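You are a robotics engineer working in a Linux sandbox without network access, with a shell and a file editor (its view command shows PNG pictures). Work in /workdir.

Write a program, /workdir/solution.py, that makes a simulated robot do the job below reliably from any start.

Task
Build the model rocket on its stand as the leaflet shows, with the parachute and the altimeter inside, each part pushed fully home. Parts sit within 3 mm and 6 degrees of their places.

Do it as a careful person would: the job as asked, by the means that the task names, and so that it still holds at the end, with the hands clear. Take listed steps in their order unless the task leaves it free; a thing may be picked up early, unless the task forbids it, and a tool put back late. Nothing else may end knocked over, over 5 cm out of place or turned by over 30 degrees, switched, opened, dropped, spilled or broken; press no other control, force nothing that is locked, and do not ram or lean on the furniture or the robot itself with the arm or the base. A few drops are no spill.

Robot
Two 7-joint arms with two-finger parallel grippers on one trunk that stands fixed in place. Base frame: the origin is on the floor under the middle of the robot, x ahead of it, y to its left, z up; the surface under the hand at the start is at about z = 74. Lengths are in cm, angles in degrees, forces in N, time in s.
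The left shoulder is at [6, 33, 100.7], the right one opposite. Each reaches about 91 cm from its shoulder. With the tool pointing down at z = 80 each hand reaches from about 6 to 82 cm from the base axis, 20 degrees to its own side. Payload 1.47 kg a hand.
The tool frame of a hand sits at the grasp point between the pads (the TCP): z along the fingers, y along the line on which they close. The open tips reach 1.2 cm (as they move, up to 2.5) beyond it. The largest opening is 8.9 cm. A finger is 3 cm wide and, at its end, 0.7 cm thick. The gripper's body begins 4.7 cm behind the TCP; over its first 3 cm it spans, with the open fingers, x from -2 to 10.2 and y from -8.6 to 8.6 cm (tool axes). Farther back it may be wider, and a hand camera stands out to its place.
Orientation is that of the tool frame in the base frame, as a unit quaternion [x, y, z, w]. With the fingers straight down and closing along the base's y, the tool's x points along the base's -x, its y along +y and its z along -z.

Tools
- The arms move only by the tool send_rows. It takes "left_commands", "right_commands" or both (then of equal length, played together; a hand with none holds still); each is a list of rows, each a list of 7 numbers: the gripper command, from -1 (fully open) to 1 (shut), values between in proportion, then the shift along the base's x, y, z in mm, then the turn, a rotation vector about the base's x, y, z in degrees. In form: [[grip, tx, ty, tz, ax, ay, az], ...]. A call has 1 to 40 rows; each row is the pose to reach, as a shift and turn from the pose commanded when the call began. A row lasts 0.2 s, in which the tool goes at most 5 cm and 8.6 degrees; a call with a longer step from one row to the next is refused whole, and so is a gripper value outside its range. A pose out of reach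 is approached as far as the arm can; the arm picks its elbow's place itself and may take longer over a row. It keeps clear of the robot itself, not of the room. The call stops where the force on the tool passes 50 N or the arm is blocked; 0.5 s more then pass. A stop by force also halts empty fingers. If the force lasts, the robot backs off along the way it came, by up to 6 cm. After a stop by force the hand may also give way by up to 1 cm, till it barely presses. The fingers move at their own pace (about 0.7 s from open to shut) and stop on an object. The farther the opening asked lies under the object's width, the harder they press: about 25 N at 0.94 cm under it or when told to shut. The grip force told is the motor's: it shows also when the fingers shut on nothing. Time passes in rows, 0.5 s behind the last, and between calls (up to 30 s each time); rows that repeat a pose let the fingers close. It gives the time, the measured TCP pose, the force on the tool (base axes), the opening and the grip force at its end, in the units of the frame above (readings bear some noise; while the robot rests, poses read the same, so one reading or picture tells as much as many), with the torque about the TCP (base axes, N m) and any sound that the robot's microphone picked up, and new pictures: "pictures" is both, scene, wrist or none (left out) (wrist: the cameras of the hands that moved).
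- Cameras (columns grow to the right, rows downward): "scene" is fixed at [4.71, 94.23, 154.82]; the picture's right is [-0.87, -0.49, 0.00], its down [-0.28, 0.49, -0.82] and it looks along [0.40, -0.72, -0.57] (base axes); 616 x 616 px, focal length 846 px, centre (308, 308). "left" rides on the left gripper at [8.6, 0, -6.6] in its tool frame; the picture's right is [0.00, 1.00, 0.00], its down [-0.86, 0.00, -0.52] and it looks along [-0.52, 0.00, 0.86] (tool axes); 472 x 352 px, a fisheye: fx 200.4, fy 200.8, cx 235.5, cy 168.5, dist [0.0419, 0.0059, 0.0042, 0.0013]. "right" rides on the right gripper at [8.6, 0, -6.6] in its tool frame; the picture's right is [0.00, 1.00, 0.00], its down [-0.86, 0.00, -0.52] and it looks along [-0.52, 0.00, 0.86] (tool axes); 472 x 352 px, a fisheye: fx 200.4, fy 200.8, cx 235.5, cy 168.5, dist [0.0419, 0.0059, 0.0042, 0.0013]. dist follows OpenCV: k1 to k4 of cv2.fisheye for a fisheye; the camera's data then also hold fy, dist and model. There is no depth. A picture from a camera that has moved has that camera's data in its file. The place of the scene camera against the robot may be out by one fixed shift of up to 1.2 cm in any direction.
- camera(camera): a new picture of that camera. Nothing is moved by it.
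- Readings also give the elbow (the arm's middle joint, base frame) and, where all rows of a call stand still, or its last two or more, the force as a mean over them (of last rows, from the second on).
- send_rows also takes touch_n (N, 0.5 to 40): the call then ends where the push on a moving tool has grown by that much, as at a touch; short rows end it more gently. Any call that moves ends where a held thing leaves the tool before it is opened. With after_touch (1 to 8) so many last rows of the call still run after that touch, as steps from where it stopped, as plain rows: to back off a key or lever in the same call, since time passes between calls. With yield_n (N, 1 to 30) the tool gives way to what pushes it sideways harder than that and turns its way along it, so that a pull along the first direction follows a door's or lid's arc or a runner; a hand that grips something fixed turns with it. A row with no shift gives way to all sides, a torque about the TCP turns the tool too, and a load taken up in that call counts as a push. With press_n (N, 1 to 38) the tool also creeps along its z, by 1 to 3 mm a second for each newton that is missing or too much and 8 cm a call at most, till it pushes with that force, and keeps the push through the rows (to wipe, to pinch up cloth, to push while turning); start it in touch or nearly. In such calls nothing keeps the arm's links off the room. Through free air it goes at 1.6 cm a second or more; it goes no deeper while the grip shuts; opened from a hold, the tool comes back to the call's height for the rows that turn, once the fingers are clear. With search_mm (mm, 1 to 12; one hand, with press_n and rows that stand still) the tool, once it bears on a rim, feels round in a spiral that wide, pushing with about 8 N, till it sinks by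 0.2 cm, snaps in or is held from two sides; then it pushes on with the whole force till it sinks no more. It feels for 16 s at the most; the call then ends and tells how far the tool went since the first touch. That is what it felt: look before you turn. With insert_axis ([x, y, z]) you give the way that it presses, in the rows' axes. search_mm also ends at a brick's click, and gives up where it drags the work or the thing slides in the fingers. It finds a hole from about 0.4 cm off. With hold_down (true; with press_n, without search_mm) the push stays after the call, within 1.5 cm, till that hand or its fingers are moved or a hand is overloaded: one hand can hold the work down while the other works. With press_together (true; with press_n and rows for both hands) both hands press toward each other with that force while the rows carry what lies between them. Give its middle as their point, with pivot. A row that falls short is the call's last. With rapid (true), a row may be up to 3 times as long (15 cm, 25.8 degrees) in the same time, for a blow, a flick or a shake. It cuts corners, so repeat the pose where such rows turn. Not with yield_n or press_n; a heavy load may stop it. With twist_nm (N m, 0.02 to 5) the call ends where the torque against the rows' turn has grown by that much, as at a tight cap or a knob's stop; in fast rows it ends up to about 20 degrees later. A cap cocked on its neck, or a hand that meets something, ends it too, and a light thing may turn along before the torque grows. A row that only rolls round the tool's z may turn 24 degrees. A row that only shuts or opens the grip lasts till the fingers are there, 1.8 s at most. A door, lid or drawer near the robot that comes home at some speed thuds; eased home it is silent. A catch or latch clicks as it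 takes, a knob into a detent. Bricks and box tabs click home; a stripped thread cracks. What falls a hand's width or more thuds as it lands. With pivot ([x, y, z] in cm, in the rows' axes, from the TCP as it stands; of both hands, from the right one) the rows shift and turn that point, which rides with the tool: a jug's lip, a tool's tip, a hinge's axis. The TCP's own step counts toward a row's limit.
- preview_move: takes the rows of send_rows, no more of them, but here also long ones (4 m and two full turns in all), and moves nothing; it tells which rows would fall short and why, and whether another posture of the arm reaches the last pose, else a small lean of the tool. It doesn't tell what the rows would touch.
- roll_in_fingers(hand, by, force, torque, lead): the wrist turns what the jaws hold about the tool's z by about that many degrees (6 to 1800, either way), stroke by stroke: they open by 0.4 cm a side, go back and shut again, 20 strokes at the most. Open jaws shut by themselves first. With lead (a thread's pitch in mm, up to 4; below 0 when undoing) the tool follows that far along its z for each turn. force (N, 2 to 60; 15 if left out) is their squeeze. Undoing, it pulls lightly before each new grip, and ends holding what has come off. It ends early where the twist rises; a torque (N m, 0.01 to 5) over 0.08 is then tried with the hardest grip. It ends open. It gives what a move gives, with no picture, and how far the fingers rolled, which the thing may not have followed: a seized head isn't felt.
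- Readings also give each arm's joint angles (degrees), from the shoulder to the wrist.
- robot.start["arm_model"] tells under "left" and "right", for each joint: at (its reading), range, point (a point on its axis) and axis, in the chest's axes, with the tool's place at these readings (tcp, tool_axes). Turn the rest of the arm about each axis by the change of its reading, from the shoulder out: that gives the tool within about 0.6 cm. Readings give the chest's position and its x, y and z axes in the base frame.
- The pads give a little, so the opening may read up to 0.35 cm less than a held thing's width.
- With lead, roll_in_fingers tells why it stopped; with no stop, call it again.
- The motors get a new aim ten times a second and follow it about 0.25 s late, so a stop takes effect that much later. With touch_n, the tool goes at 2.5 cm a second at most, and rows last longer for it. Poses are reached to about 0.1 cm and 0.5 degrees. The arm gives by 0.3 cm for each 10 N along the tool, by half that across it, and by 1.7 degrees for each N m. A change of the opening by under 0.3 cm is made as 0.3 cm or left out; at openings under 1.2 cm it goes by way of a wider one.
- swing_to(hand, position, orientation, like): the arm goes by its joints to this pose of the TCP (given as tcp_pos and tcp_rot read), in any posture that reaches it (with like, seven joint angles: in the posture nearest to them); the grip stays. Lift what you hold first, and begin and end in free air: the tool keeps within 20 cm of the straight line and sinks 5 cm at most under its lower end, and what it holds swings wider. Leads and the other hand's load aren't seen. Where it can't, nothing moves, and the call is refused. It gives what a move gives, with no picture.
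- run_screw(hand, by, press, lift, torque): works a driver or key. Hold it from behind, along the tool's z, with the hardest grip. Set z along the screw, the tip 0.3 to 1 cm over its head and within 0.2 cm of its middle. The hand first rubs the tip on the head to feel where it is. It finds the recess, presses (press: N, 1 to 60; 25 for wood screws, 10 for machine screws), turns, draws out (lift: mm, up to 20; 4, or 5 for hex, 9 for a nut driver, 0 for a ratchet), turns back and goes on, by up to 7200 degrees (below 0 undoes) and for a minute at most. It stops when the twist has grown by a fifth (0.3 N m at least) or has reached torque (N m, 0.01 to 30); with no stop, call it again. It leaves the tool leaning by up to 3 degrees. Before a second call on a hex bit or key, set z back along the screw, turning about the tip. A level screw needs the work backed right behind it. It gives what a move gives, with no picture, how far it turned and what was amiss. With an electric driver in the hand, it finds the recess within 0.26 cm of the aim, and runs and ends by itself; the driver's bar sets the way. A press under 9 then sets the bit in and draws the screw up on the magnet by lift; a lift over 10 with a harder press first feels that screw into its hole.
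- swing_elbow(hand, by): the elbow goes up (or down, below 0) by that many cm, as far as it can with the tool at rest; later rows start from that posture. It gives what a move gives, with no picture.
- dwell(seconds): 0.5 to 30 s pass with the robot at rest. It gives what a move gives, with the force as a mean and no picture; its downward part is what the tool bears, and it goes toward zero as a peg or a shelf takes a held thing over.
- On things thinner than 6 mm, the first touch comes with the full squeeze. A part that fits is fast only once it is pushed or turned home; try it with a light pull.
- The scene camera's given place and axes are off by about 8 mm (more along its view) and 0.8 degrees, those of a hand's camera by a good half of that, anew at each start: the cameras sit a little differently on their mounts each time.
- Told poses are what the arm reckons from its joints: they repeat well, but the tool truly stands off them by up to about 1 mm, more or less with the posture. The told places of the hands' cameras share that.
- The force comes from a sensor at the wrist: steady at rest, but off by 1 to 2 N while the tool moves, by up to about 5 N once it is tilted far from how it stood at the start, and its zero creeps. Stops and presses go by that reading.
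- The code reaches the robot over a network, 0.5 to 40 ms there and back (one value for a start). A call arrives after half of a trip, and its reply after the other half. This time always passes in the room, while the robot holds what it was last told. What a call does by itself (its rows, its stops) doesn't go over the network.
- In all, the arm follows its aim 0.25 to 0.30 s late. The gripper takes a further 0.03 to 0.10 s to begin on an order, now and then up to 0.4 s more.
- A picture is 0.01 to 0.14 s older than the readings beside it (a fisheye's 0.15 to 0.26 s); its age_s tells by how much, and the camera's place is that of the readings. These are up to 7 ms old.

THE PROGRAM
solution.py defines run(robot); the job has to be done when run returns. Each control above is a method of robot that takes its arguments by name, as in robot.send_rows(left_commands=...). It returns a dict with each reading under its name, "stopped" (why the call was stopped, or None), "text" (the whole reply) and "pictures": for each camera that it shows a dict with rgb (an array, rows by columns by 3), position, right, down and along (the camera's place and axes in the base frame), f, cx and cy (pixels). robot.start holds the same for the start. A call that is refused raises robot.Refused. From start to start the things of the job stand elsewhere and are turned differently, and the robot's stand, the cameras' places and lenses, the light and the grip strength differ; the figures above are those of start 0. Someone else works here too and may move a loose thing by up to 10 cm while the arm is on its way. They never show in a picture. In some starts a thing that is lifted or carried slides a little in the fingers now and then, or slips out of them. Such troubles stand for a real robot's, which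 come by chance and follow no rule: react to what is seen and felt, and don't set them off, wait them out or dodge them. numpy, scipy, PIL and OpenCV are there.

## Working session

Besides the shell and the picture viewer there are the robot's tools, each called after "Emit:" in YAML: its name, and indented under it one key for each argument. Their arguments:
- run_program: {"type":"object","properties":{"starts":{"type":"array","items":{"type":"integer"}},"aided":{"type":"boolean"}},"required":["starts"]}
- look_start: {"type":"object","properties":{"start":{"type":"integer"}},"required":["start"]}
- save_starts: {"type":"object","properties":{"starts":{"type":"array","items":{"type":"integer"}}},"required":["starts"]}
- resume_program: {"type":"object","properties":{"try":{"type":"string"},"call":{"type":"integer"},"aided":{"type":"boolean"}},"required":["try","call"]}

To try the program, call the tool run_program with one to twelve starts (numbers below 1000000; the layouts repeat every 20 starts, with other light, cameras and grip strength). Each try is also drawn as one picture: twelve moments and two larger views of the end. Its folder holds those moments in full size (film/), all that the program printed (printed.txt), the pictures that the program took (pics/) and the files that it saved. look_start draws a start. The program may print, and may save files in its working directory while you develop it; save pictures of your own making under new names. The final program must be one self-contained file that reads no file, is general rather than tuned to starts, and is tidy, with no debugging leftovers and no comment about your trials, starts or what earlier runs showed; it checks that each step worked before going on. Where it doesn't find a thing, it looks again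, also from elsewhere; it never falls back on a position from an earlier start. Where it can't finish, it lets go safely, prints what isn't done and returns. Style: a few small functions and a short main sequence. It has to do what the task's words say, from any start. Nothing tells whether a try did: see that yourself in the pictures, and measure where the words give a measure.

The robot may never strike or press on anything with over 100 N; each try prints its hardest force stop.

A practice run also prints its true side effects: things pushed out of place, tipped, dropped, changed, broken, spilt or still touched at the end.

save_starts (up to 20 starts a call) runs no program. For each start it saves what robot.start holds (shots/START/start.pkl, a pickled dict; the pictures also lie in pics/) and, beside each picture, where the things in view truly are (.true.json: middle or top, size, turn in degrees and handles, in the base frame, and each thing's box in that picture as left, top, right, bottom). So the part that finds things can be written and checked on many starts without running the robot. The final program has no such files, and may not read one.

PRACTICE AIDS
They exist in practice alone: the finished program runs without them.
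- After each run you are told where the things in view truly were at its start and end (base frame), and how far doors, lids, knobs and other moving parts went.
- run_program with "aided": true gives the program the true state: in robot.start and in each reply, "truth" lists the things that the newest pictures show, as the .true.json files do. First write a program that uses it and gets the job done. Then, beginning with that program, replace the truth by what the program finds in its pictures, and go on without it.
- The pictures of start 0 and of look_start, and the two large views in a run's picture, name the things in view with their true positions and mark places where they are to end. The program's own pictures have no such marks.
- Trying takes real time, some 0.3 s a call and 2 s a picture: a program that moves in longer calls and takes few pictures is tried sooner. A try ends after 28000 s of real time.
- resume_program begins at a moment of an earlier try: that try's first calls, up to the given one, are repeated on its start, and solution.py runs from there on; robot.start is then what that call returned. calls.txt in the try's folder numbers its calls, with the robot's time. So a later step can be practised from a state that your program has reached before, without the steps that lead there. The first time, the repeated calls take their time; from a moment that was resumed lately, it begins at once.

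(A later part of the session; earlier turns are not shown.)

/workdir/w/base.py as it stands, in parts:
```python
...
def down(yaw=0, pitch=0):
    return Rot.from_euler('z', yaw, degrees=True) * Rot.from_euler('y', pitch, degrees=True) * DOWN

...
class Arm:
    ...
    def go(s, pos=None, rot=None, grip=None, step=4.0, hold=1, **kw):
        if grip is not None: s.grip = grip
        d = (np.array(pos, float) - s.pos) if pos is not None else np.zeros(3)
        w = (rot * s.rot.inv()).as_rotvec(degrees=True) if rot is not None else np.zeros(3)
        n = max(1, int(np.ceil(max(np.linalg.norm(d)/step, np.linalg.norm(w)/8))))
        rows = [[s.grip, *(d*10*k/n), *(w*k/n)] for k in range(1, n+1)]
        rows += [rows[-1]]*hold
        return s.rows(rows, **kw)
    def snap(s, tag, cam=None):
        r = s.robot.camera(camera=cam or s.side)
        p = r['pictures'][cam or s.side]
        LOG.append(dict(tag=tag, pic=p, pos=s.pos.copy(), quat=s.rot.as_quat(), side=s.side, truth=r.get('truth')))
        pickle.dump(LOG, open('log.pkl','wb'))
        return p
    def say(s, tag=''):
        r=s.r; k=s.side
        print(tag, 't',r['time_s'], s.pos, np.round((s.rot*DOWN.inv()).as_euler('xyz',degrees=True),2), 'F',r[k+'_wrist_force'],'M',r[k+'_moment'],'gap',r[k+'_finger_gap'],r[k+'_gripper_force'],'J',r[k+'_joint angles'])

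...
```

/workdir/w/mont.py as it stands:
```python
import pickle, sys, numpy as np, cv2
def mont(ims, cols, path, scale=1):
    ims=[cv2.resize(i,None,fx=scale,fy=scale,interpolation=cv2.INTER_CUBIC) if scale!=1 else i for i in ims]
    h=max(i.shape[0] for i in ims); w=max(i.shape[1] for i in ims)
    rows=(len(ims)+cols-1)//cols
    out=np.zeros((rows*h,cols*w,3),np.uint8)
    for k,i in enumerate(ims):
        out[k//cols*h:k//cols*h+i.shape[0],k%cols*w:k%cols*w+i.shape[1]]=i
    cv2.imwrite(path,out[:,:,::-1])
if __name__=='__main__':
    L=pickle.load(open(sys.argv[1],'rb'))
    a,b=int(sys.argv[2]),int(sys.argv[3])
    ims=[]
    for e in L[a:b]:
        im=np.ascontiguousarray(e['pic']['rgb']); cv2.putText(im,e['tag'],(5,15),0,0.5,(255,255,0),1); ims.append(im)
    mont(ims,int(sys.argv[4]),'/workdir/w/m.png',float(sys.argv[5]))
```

View /workdir/w/m1.png

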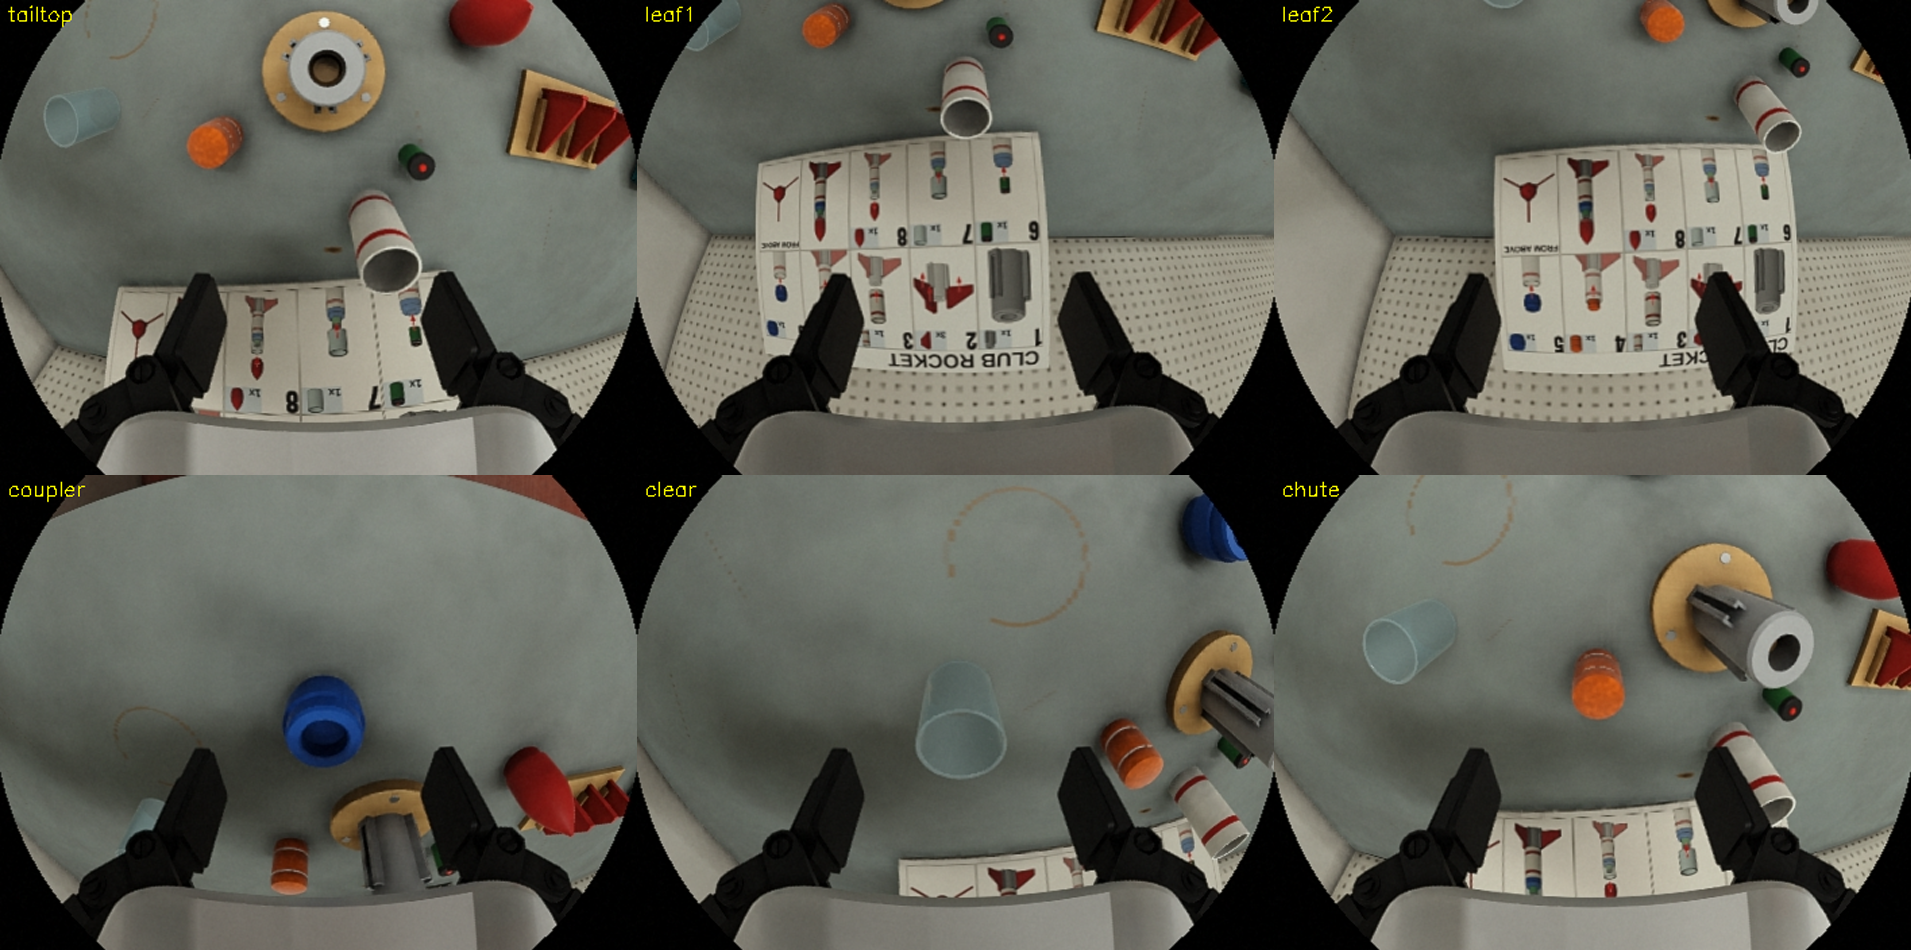

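View /workdir/w/m.png

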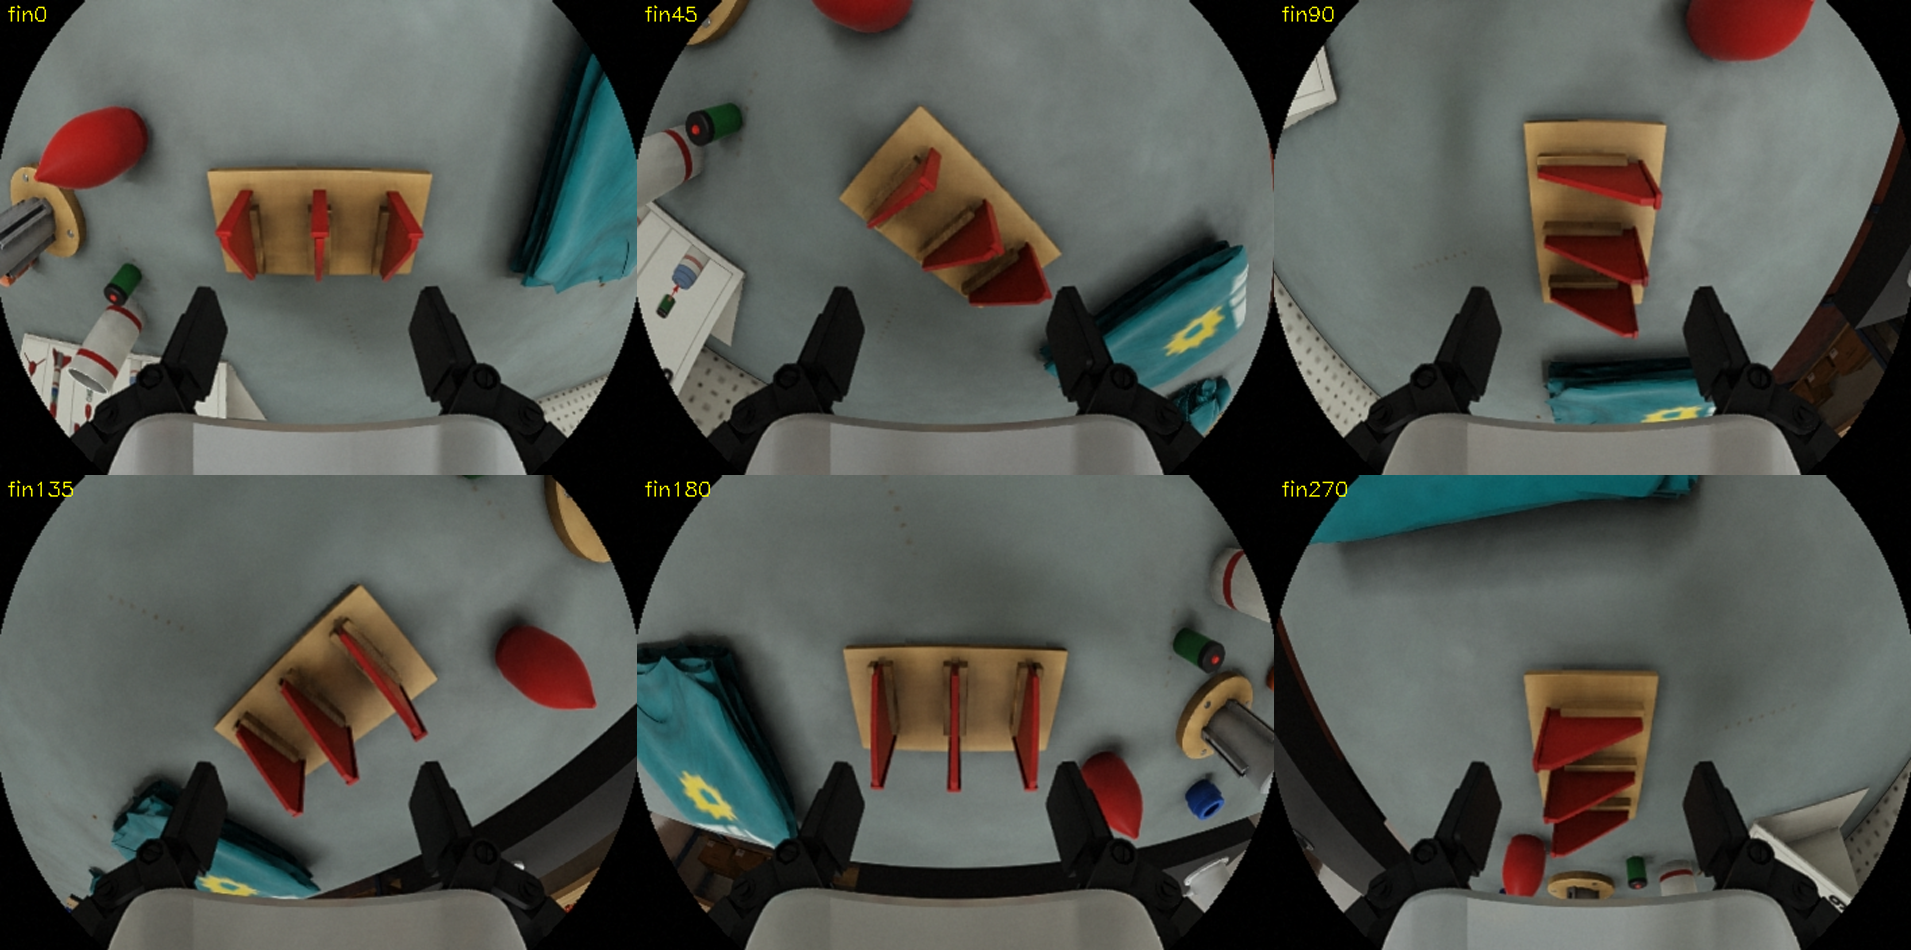

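```bash
cd /workdir; python3 -c "
import sys; sys.path.insert(0,'w')
from mont import *
L={e['tag']:e for e in pickle.load(open('runs/003_start0/log.pkl','rb'))}
def c(t,x,y,w=110,h=130,g=1.5): return np.clip(L[t]['pic']['rgb'][y:y+h,x:x+w]*g,0,255).astype('uint8')
mont([c('tail-60',183,85),c('tail-180',183,90),c('tailtop',187,0),c('fin0',160,110),c('fin90',180,85),c('fin270',175,145)],3,'w/m.png',5.5)
"
```

```text
(no output)
```

View /workdir/w/m.png

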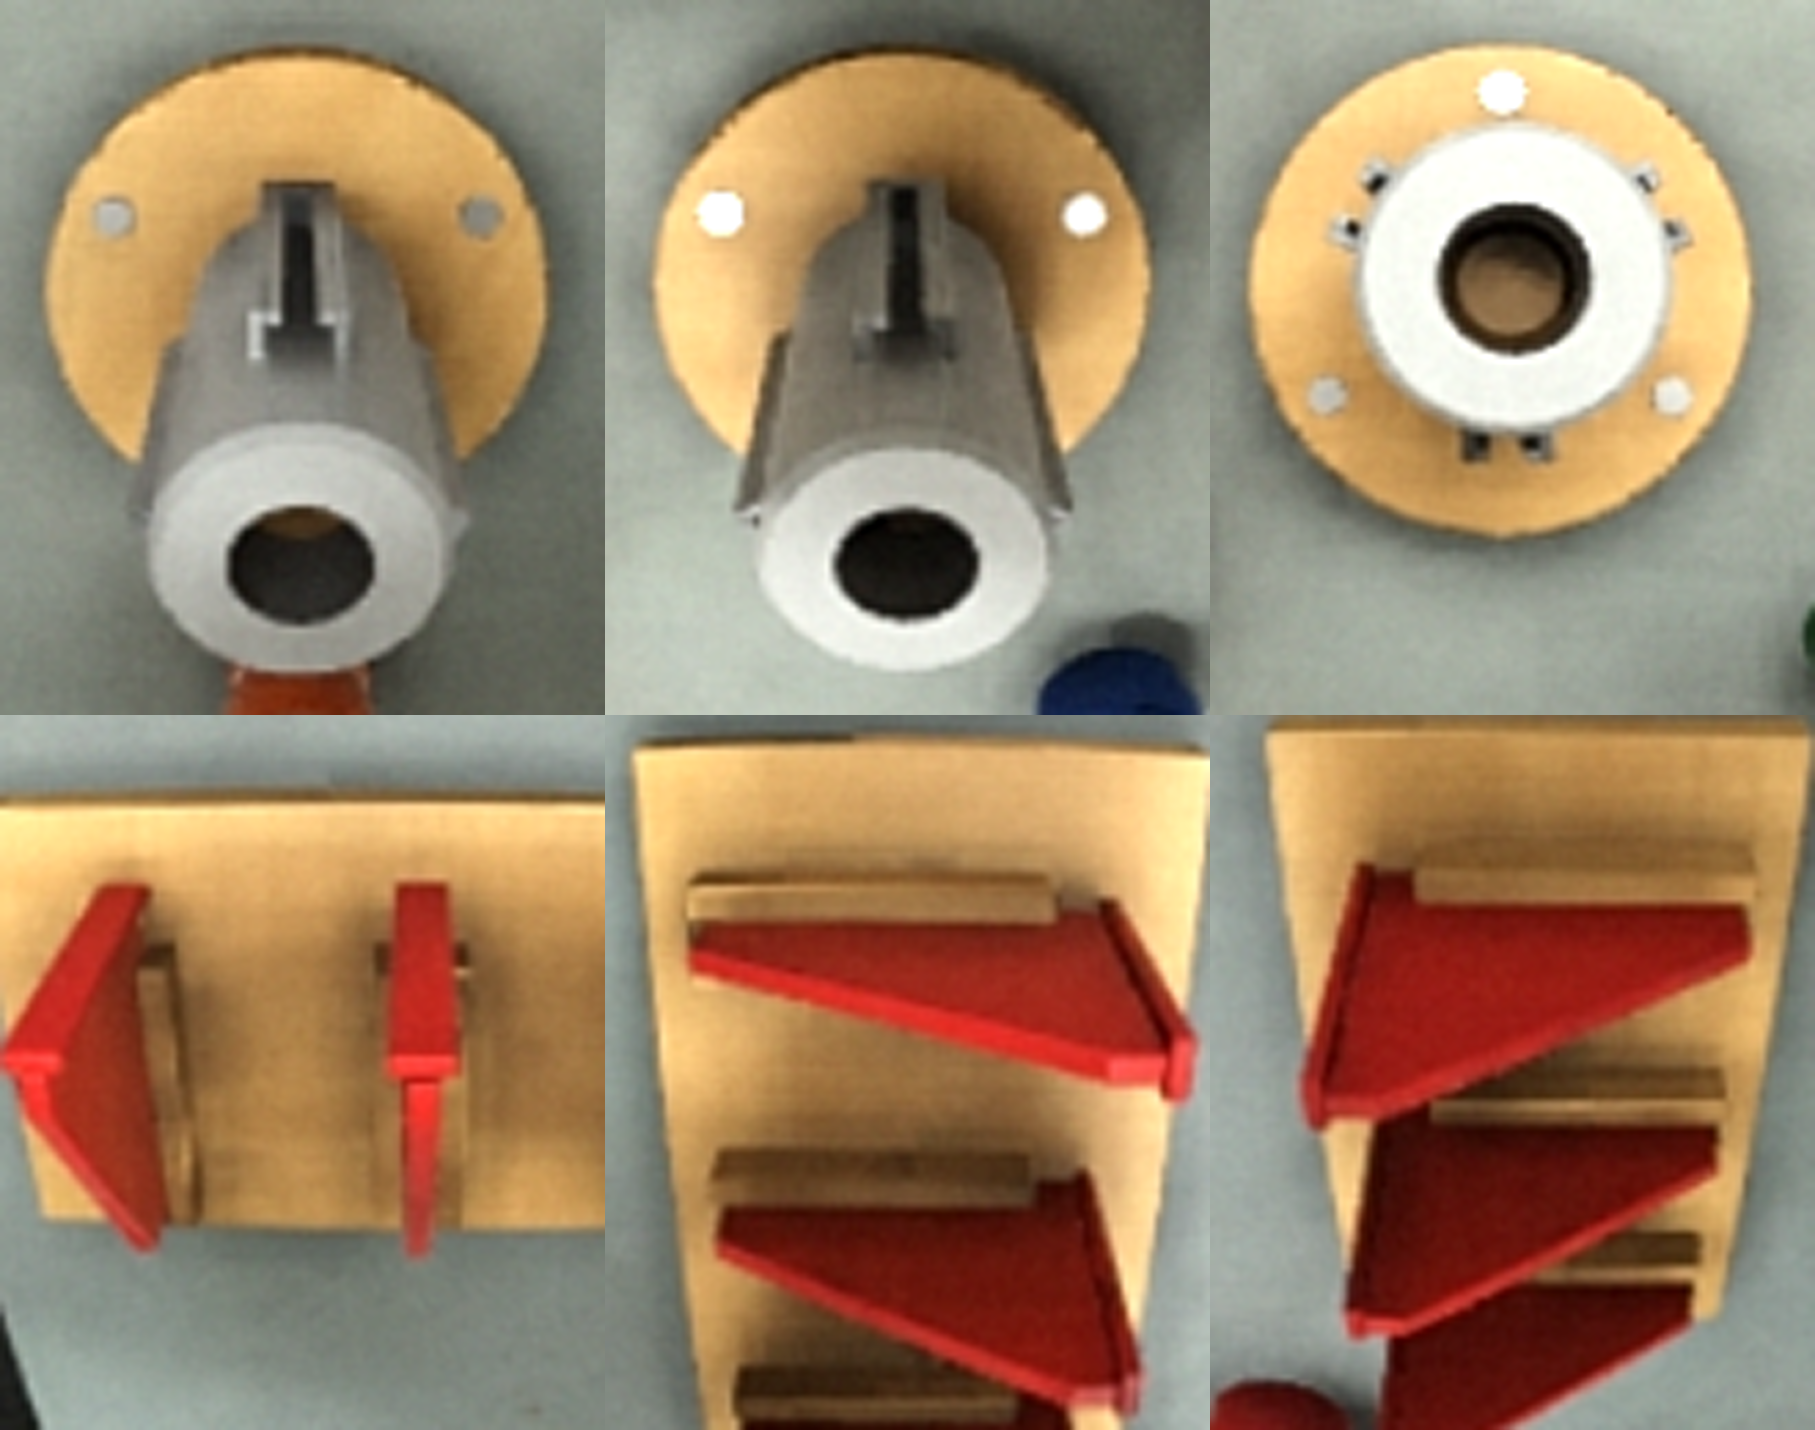

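```bash
cd /workdir; cat w/base.py > solution.py; cat >> solution.py <<'EOF'
def campose(cam, yaw):
    # TCP for a wanted camera place, fingers down
    return np.array(cam,float)+8.6*np.array([np.cos(np.radians(yaw)),np.sin(np.radians(yaw)),0])-[0,0,6.6]
def run(robot):
    L=Arm(robot,'left'); R=Arm(robot,'right')
    L.go([35,45,108]); L.say()
    tail=np.array([52.85,4.0])
    R.go([*tail,100])
    for yaw in (0,-60,-120,-180,-240,-300):
        R.go([*tail,87],down(yaw)); R.say(); R.snap('tail%d'%yaw)
    for yaw in (-300,-180,-60):
        u=-np.array([np.cos(np.radians(yaw)),np.sin(np.radians(yaw))])
        for rad,z in ((2.4,92),(2.6,88.6),(4.5,88.6),(6.5,88.6)):
            R.go(campose([*(tail+rad*u),z],yaw),down(yaw)); R.say(); R.snap('slot%d %.1f %.1f'%(yaw,rad,z))
        R.go([*tail,92])
    R.go([*tail,95],down(0))
    for name,p,z in [('coupler',[41.5,-1.3],77),('clear',[53.8,-16.8],79)]:
        R.go([*p,95]); R.go([*p,z]); R.say(); R.snap(name)
        R.go([p[0]-4,p[1],z-1]); R.snap(name+'b')
        R.go([p[0]-4,p[1],z+3]); R.go([p[0]+7,p[1],z+5]); R.snap(name+'top'); R.go([*p,95])
    R.go([47.5,15.7,95]); R.go([47.5,15.7,85]); R.snap('nose'); R.go([41,15.7,85]);R.go([41,15.7,76.5]); R.snap('noseb'); R.go([41,15.7,95])
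    R.go([40,-30,105])
    f=[54.5,28.6]
    L.go([*f,100]); L.go([*f,83]); L.say(); L.snap('fin0')
    L.go(campose([51.9,28.6,88.6],0)); L.snap('fintop')
    for yaw in (90,180,270):
        L.go([*f,83],down(yaw)); L.say(); L.snap('fin%d'%yaw)
    L.go([54.5,38.5,84.5],down(270));L.go([54.5,36,82],down(270)); L.say(); L.snap('fin270')
    L.go([54.5,33.1,95],down(135))
EOF
```

```text
(no output)
```

Emit:
run_program:
  starts: [0]
  aided: true

```text
start 0: the program ran to its end; ended at 89 s after 83 calls; force stops 0; side effects: none; picture: runs/004_start0/film.png
truly, at the start (base frame, cm): rocket fin middle [54.6, 33.1, 77.3], turned -1.0 degrees; rocket fin middle [54.5, 28.6, 77.3], turned -1.0 degrees; rocket fin middle [54.5, 24.1, 77.3], turned -1.0 degrees; white body tube middle [64.9, 8.5, 78.5], turned 90.0 degrees; packed parachute middle [57.6, -4.2, 76.4], turned -96.0 degrees; blue coupler middle [41.5, -1.3, 75.7], turned 0.0 degrees; rocket altimeter middle [59.5, 11.6, 75.7], turned 178.0 degrees; clear payload tube middle [53.8, -16.8, 76.8], turned -74.0 degrees; red nose cone middle [47.5, 15.7, 77.8], turned -16.0 degrees; rocket tail middle [53.1, 4.0, 79.0], turned -90.0 degrees; fin holder middle [54.4, 28.7, 74.9], turned -91.0 degrees; folded teal t-shirt middle [48.8, 54.8, 77.1], turned -89.0 degrees; folded teal t-shirt middle [49.1, 55.2, 75.0], turned -91.0 degrees; rocket leaflet middle [83.7, -1.8, 87.3], turned -85.0 degrees
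truly, at the end (base frame, cm): rocket fin middle [54.6, 33.1, 77.3], turned -1.0 degrees; rocket fin middle [54.5, 28.6, 77.3], turned -1.0 degrees; rocket fin middle [54.5, 24.1, 77.3], turned -1.0 degrees; white body tube middle [64.9, 8.5, 78.5], turned 90.0 degrees; packed parachute middle [57.6, -4.2, 76.4], turned -96.0 degrees; blue coupler middle [41.5, -1.3, 75.7], turned 0.0 degrees; rocket altimeter middle [59.5, 11.6, 75.7], turned 178.0 degrees; clear payload tube middle [53.8, -16.8, 76.8], turned -74.0 degrees; red nose cone middle [47.5, 15.7, 77.8], turned -16.0 degrees; fin holder middle [54.4, 28.7, 74.9], turned -91.0 degrees; folded teal t-shirt middle [48.8, 54.8, 77.1], turned -89.0 degrees; folded teal t-shirt middle [49.1, 55.2, 75.0], turned -91.0 degrees; rocket tail middle [53.1, 4.0, 79.0], turned -90.0 degrees
8.4, 60.6, 143.9]
 t 20.1 [53.9   5.83 81.93] [1.600e-01 4.000e-02 5.975e+01] F [-0.1, -0.2, -0.1] M [0.03, -0.01, 0.0] gap 8.88 0.0 J [66.0, 43.2, -35.5, 88.1, 28.1, 57.8, 143.0]
 t 25.4 [46.66  4.02 85.37] [   0.23   -0.23 -179.77] F [-0.3, -0.1, 0.0] M [0.01, -0.03, 0.01] gap 8.88 0.1 J [60.6, 23.9, -20.4, 106.5, 10.3, 51.7, 35.2]
 t 26.3 [46.87  3.95 82.  ] [ -0.     0.23 179.54] F [-0.2, -0.2, -0.1] M [0.02, -0.02, 0.0] gap 8.88 0.1 J [59.8, 27.0, -19.4, 108.1, 11.8, 46.7, 34.6]
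 t 27.3 [48.72  4.03 82.03] [   0.      0.23 -179.89] F [-0.2, -0.3, -0.2] M [0.03, -0.02, 0.0] gap 8.88 0.0 J [57.8, 29.4, -19.1, 104.3, 12.3, 48.2, 32.7]
 t 28.2 [50.79  3.96 81.98] [  -0.23   -0.46 -179.88] F [-0.4, -0.1, -0.1] M [0.01, -0.05, 0.0] gap 8.88 0.0 J [55.2, 32.4, -18.5, 99.4, 13.3, 50.6, 30.7]
 t 33.4 [55.97 -1.36 85.36] [ -0.06   0.1  -60.  ] F [-0.2, -0.1, -0.2] M [0.01, -0.03, 0.0] gap 8.88 0.1 J [32.3, 29.7, 0.0, 95.7, 0.2, 54.6, -87.8]
 t 34.4 [55.8  -1.22 81.91] [ -0.06   0.1  -60.  ] F [-0.1, -0.2, -0.1] M [0.03, -0.02, 0.0] gap 8.88 0.0 J [34.2, 32.6, -2.0, 97.2, 1.6, 50.2, -88.5]
 t 35.3 [54.93  0.45 82.12] [  0.1    0.06 -60.  ] F [-0.1, -0.3, -0.2] M [0.04, 0.0, 0.0] gap 8.88 0.0 J [35.6, 32.7, -1.5, 96.7, 1.3, 50.6, -86.5]
 t 36.2 [53.88  2.22 81.99] [  0.1    0.06 -60.  ] F [-0.1, -0.1, -0.1] M [0.02, -0.02, 0.0] gap 8.88 0.0 J [37.2, 33.1, -1.0, 96.3, 0.9, 50.6, -84.3]
 t 43.1 [41.47 -1.28 76.99] [ 0.34 -0.23  0.11] F [-0.1, -0.1, 0.0] M [0.02, -0.02, 0.0] gap 8.88 0.0 J [32.5, 20.3, 9.1, 127.6, -5.8, 32.2, -134.1]
 t 51.4 [ 53.78 -16.73  79.03] [ 0.11 -0.11  0.11] F [-0.4, -0.2, -0.1] M [0.03, -0.07, 0.0] gap 8.88 0.2 J [18.6, 21.6, 0.2, 120.5, 0.0, 37.7, -161.4]
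 t 71.7 [54.55 28.57 83.01] [0.11 0.   0.  ] F [-0.2, 0.2, 0.0] M [-0.02, -0.03, 0.0] gap 8.88 0.2 J [122.6, -34.0, -112.5, 120.9, -40.7, 52.5, -146.3]
 t 75.9 [54.5  28.59 83.07] [ 8.e-02 -8.e-02  9.e+01] F [-0.1, 0.1, -0.2] M [-0.02, -0.01, 0.0] gap 8.88 0.0 J [136.1, -22.4, -128.8, 122.3, -24.5, 46.0, -67.3]
 t 79.1 [54.56 28.56 82.98] [-1.1000e-01  1.1000e-01 -1.7989e+02] F [-0.2, -0.1, 0.1] M [0.01, -0.02, 0.0] gap 8.88 0.0 J [148.3, -18.1, -141.9, 123.0, -16.3, 43.6, 17.0]
 t 82.2 [54.46 28.69 83.03] [  0.16   0.   -90.16] F [0.0, -0.1, -0.2] M [0.02, 0.0, -0.01] gap 8.88 0.0 J [147.0, -18.2, -140.6, 123.1, -16.7, 43.8, 107.0]
 t 84.5 [54.49 35.97 82.  ] [ -0.16  -0.16 -89.92] F [-0.1, 0.0, -0.2] M [-0.01, -0.02, 0.0] gap 8.88 0.0 J [140.0, -19.3, -142.6, 123.4, -17.0, 42.5, 98.7]
```

```bash
cd /workdir; python3 -c "
import sys; sys.path.insert(0,'w')
from mont import *
L=pickle.load(open('runs/004_start0/log.pkl','rb'))
print([e['tag'] for e in L])
def c(e,x,y,w=130,h=170,g=1.3): return np.clip(e['pic']['rgb'][y:y+h,x:x+w]*g,0,255).astype('uint8')
mont([c(L[i],175,y) for i,y in ((7,20),(8,50),(9,80),(15,20),(16,50),(17,80))],3,'w/m.png',4.5)
"; python3 w/mont.py runs/004_start0/log.pkl 18 28 4 1; cp w/m.png w/m1.png;  python3 -c "
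import sys; sys.path.insert(0,'w')
from mont import *
L=pickle.load(open('runs/004_start0/log.pkl','rb'))
def c(e,x,y,w=130,h=170,g=1.3): return np.clip(e['pic']['rgb'][y:y+h,x:x+w]*g,0,255).astype('uint8')
mont([c(L[i],175,y) for i,y in ((7,20),(8,50),(9,80),(15,20),(16,50),(17,80))],3,'w/m.png',4)
"
```

```text
['tail0', 'tail-60', 'tail-120', 'tail-180', 'tail-240', 'tail-300', 'slot-300 2.4 92.0', 'slot-300 2.6 88.6', 'slot-300 4.5 88.6', 'slot-300 6.5 88.6', 'slot-180 2.4 92.0', 'slot-180 2.6 88.6', 'slot-180 4.5 88.6', 'slot-180 6.5 88.6', 'slot-60 2.4 92.0', 'slot-60 2.6 88.6', 'slot-60 4.5 88.6', 'slot-60 6.5 88.6', 'coupler', 'couplerb', 'couplertop', 'clear', 'clearb', 'cleartop', 'nose', 'noseb', 'fin0', 'fintop', 'fin90', 'fin180', 'fin270', 'fin270']
```

View /workdir/w/m.png

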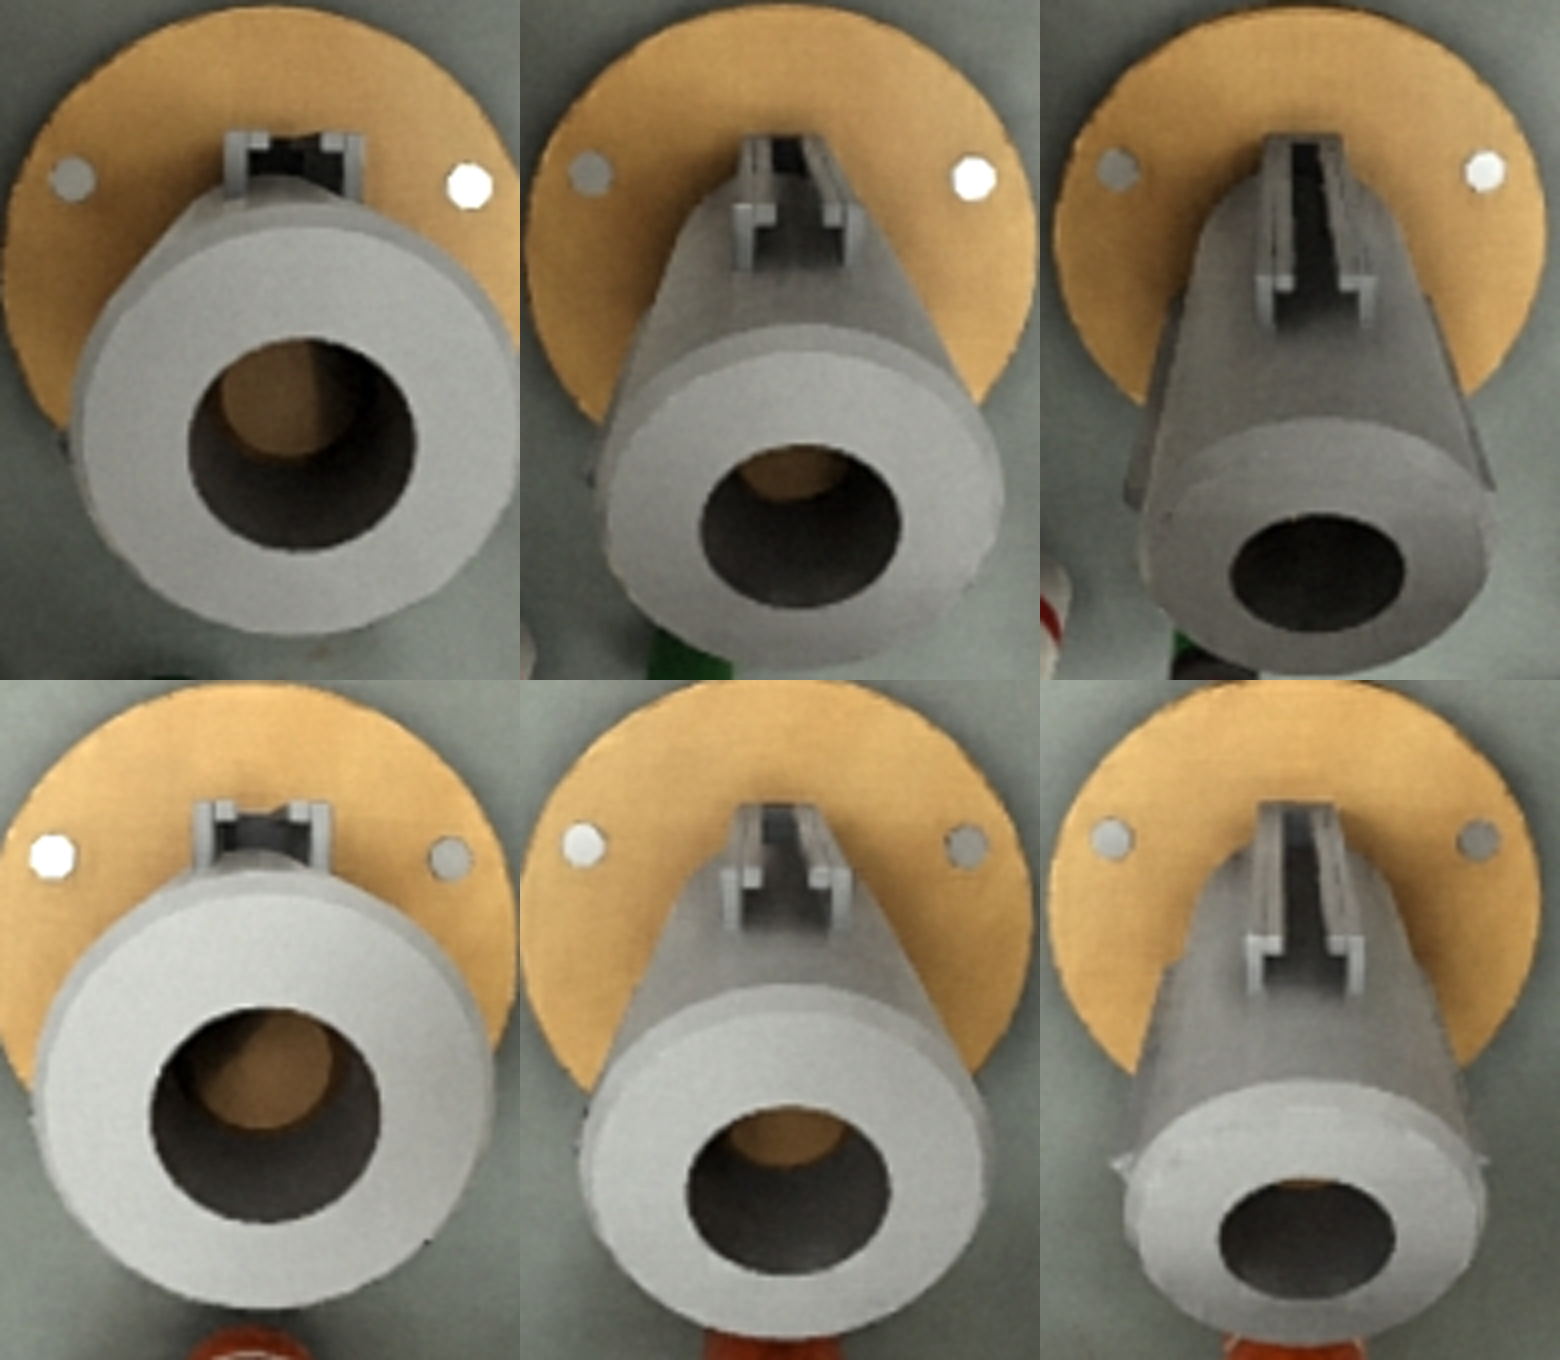

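View /workdir/w/m1.png

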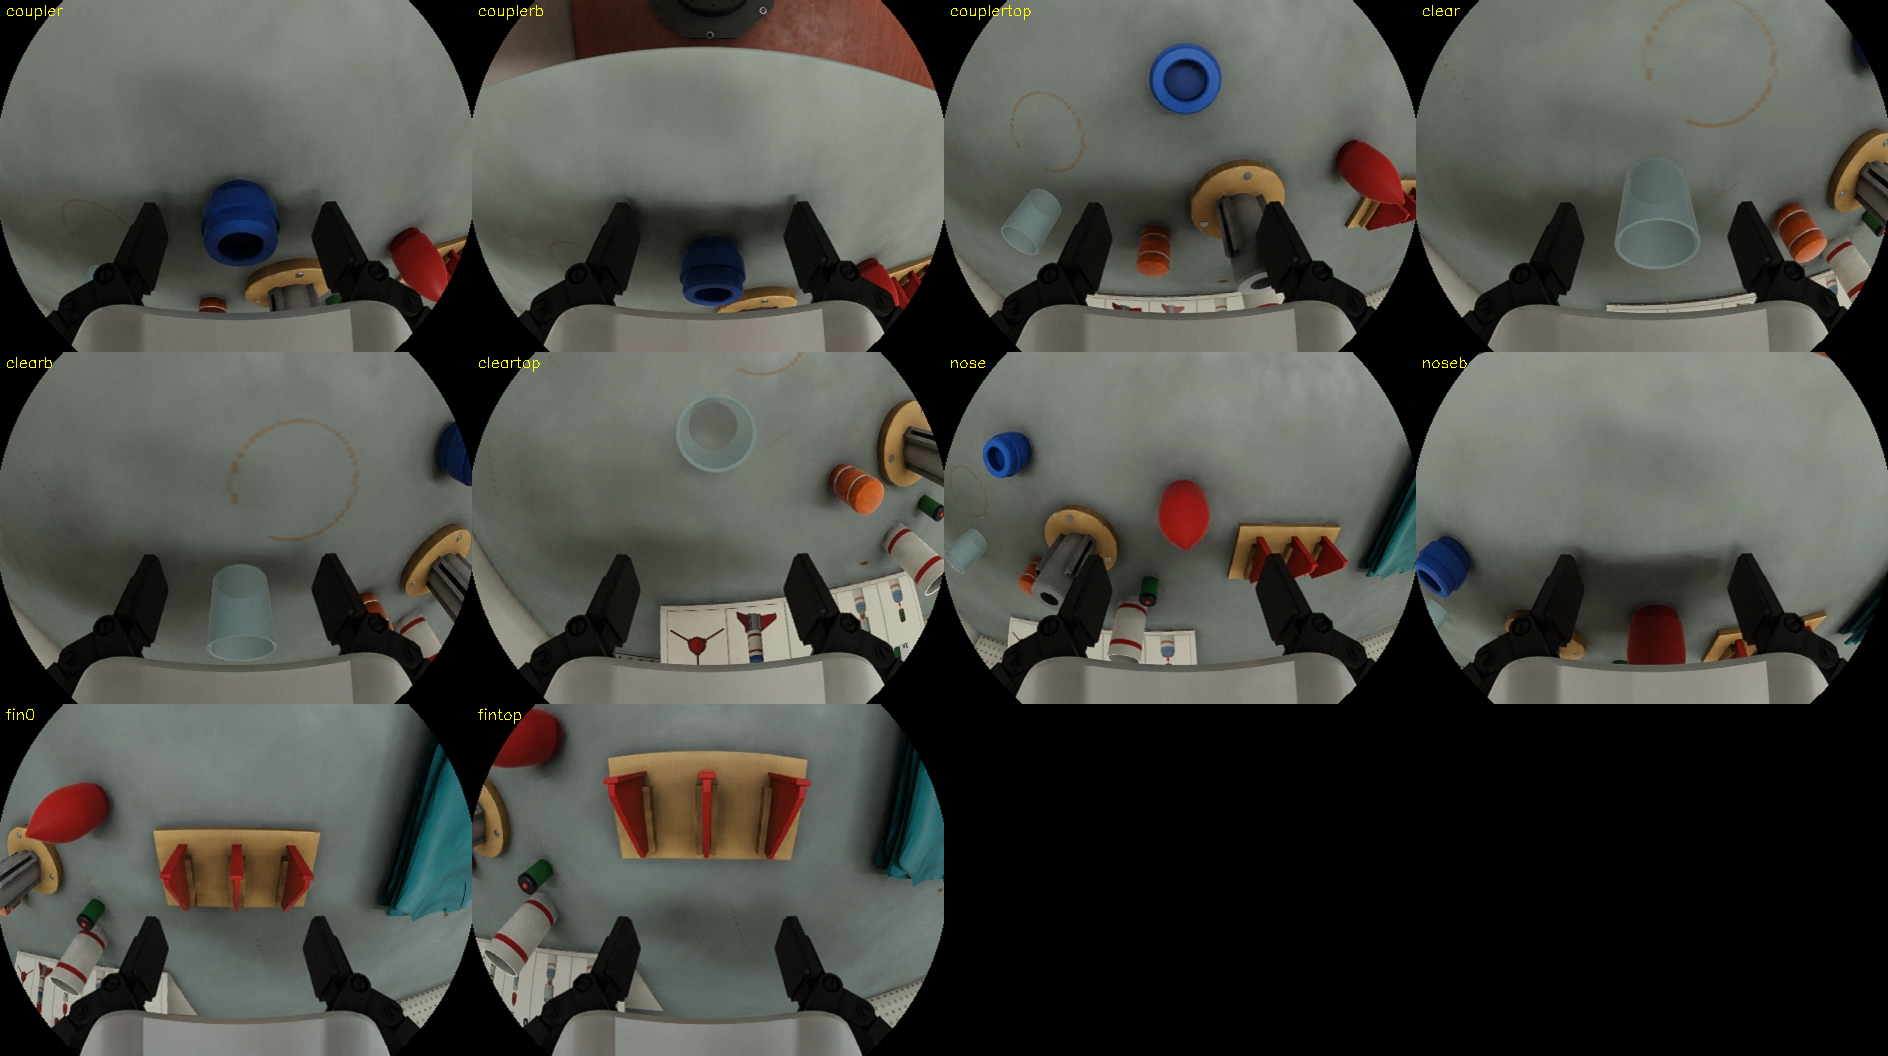

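```bash
cd /workdir; cat > w/geo.py <<'EOF'
import pickle, numpy as np, cv2
from scipy.spatial.transform import Rotation as Rot
from scipy.optimize import least_squares
from scipy.ndimage import map_coordinates, gaussian_filter1d
def axes(p): 
    A=np.array([p['right'],p['down'],p['along']]).T
    U,_,V=np.linalg.svd(A); return U@V
def proj(p,X,m=np.zeros(6)):
    A=axes(p); c=np.array(p['position'])+A@m[:3]; A=A@Rot.from_rotvec(m[3:6],degrees=True).as_matrix()
    v=(np.asarray(X)-c)@A
    r=np.hypot(v[...,0],v[...,1])+1e-9; th=np.arctan2(r,v[...,2]); k=p['dist']
    td=th*(1+k[0]*th**2+k[1]*th**4+k[2]*th**6+k[3]*th**8)
    s=1+(m[6] if len(m)>6 else 0)
    return np.stack([p['cx']+s*p['f']*td*v[...,0]/r,p['cy']+s*p['fy']*td*v[...,1]/r],-1)
def ray(p,uv,m=np.zeros(6)):
    A=axes(p); c=np.array(p['position'])+A@m[:3]; A=A@Rot.from_rotvec(m[3:6],degrees=True).as_matrix()
    uv=np.asarray(uv,float); x=(uv[...,0]-p['cx'])/p['f']; y=(uv[...,1]-p['cy'])/p['fy']; td=np.hypot(x,y)+1e-9; k=p['dist']; th=td.copy()
    for _ in range(10): th=td/(1+k[0]*th**2+k[1]*th**4+k[2]*th**6+k[3]*th**8)
    d=np.stack([np.sin(th)*x/td,np.sin(th)*y/td,np.cos(th)],-1)@A.T
    return c,d
def onz(p,uv,z,m=np.zeros(6)):
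    c,d=ray(p,uv,m); return c+d*((z-c[2])/d[...,2])[...,None]
def circ(c,r,z,n=60):
    a=np.linspace(0,2*np.pi,n,endpoint=False); return np.stack([c[0]+r*np.cos(a),c[1]+r*np.sin(a),z+0*a],-1)
def sample(im,uv): return map_coordinates(im,[uv[...,1],uv[...,0]],order=1,mode='nearest')
def ortho(p,c,z,half,res,m):
    g=np.arange(-half,half,res); X,Y=np.meshgrid(c[0]+g,c[1]-g)
    uv=proj(p,np.stack([X,Y,z+0*X],-1),m).astype('float32')
    return cv2.remap(p['rgb'],uv[...,0],uv[...,1],cv2.INTER_CUBIC)
EOF
cat > w/cal1.py <<'EOF'
import sys; sys.path.insert(0,'w')
from geo import *; from mont import mont
L=pickle.load(open('runs/004_start0/log.pkl','rb'))[:18]
def model(x): return [circ(x[6:8],x[8],x[9]),circ(x[10:12],x[12],x[13],120)]
x=np.r_[np.zeros(6),52.85,4,0.9,82.8,52.85,4,4.5,75.2]
for W in (14,8,4,2,2):
    obs=[]
    for e in L:
        p=e['pic']; f=p['rgb'].astype(float); ch=[f.mean(2), -(f[...,0]-f[...,2])]
        for k,X in enumerate(model(x)):
            uv=proj(p,X,x[:6]); t=np.roll(uv,-1,0)-np.roll(uv,1,0); n=np.c_[t[:,1],-t[:,0]]; n/=np.linalg.norm(n,axis=1)[:,None]
            if ((uv-uv.mean(0))*n).sum()<0: n=-n
            s=np.arange(-W-2,W+2.01,0.25); P=sample(ch[k],uv[:,None]+s[None,:,None]*n[:,None]); G=gaussian_filter1d(P,3,axis=1,order=1)*4
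            G[:,:8]=0;G[:,-8:]=0
            i=G.argmax(1); r=np.arange(len(i)); ok=(G[r,i]>8)&(i>8)&(i<len(s)-9)
            i=np.clip(i,1,len(s)-2); d=s[i]+0.25*0.5*(G[r,i-1]-G[r,i+1])/(G[r,i-1]-2*G[r,i]+G[r,i+1]-1e-9)
            obs.append((p,k,ok,uv+d[:,None]*n,n))
    def res(x,split=False):
        M=model(x); o=[((proj(p,M[k],x[:6])-q)*n).sum(1)[ok] for p,k,ok,q,n in obs]
        return o if split else np.concatenate(o+[[(x[9]-82.8)*0.1]])
    r=least_squares(res,x,loss='cauchy',f_scale=max(W/6,.3)); x=r.x
    print(W,np.round(x,3),np.median(abs(r.fun)))
print([round(float(np.median(abs(o))),2) for o in res(x,1)])
np.save('w/m_right0.npy',x[:6])
# per picture shift
for j,e in enumerate(L):
    def rj(d):
        y=x.copy(); y[6:8]+=d[:2]; y[10:12]+=d[:2]; y[9]+=d[2]; y[13]+=d[2]; return np.concatenate(res(y,1)[2*j:2*j+2])
    q=least_squares(rj,np.zeros(3),loss='cauchy',f_scale=.3); print(e['tag'],np.round(q.x*10,2),round(np.median(abs(q.fun)),2))
mont([ortho(L[i]['pic'],x[6:8]+2.2*np.array([np.cos(a),np.sin(a)]),80.2,1.5,0.005,x[:6]) for i,a in ((7,-2.094),(8,-2.094),(9,-2.094),(11,0),(12,0),(13,0))],3,'w/m.png')
EOF
python3 w/cal1.py
```

```text
14 [-0.321 -1.969  4.037 -0.138  0.243 -0.186 52.842  4.03   0.829 78.382
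 52.847  4.056  4.633 70.459] 0.5401191525242997
8 [-3.4800e-01 -1.9850e+00  4.0990e+00 -5.6000e-02  3.4600e-01 -2.3400e-01
  5.2850e+01  4.0240e+00  8.9800e-01  7.8298e+01  5.2846e+01  4.0600e+00
  4.6570e+00  7.0387e+01] 0.4115984176877899
4 [-0.357 -1.921  3.978 -0.108  0.399 -0.328 52.854  4.031  0.9   78.44
 52.847  4.065  4.653 70.545] 0.3749390355507858
2 [-0.362 -1.272  2.858 -0.192  0.427 -0.378 52.855  4.039  0.902 79.733
 52.848  4.07   4.653 71.853] 0.33115117216389245
2 [-0.361 -0.968  2.33  -0.234  0.426 -0.379 52.856  4.041  0.903 80.339
 52.849  4.069  4.654 72.464] 0.3183239728867002
[0.44, 0.29, 0.12, 0.22, 0.1, 0.18, 0.14, 0.15, 0.21, 0.32, 0.22, 0.24, 1.07, 0.34, 1.24, 0.36, 0.91, 0.68, 0.53, 0.38, 0.4, 0.15, 0.41, 0.74, 1.19, 0.94, 1.05, 0.92, 0.18, 0.16, 0.96, 1.23, 0.27, 0.25, 0.45, 0.29]
tail0 [ 0.   -0.06 -0.68] 0.13
tail-60 [0.03 0.2  0.15] 0.12
tail-120 [-0.04 -0.03 -0.24] 0.12
tail-180 [-0.2  -0.14 -0.18] 0.11
tail-240 [-0.28  0.48 -0.33] 0.12
tail-300 [ 0.33  0.17 -0.2 ] 0.11
slot-300 2.4 92.0 [ 0.1  -0.5  -0.89] 0.12
slot-300 2.6 88.6 [-0.17 -0.37 -1.08] 0.13
slot-300 4.5 88.6 [0.74 0.24 0.18] 0.11
slot-300 6.5 88.6 [ 0.35 -0.09  0.13] 0.15
slot-180 2.4 92.0 [-0.19  0.13  0.1 ] 0.1
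slot-180 2.6 88.6 [-0.55 -0.15 -0.94] 0.12
slot-180 4.5 88.6 [ 0.26 -0.81 -0.18] 0.11
slot-180 6.5 88.6 [ 0.37 -0.93  0.3 ] 0.1
slot-60 2.4 92.0 [0.1  0.13 0.36] 0.08
slot-60 2.6 88.6 [-1.18 -1.27 -2.04] 0.09
slot-60 4.5 88.6 [-0.13  0.18  0.41] 0.11
slot-60 6.5 88.6 [-0.4   0.54  0.35] 0.13
```

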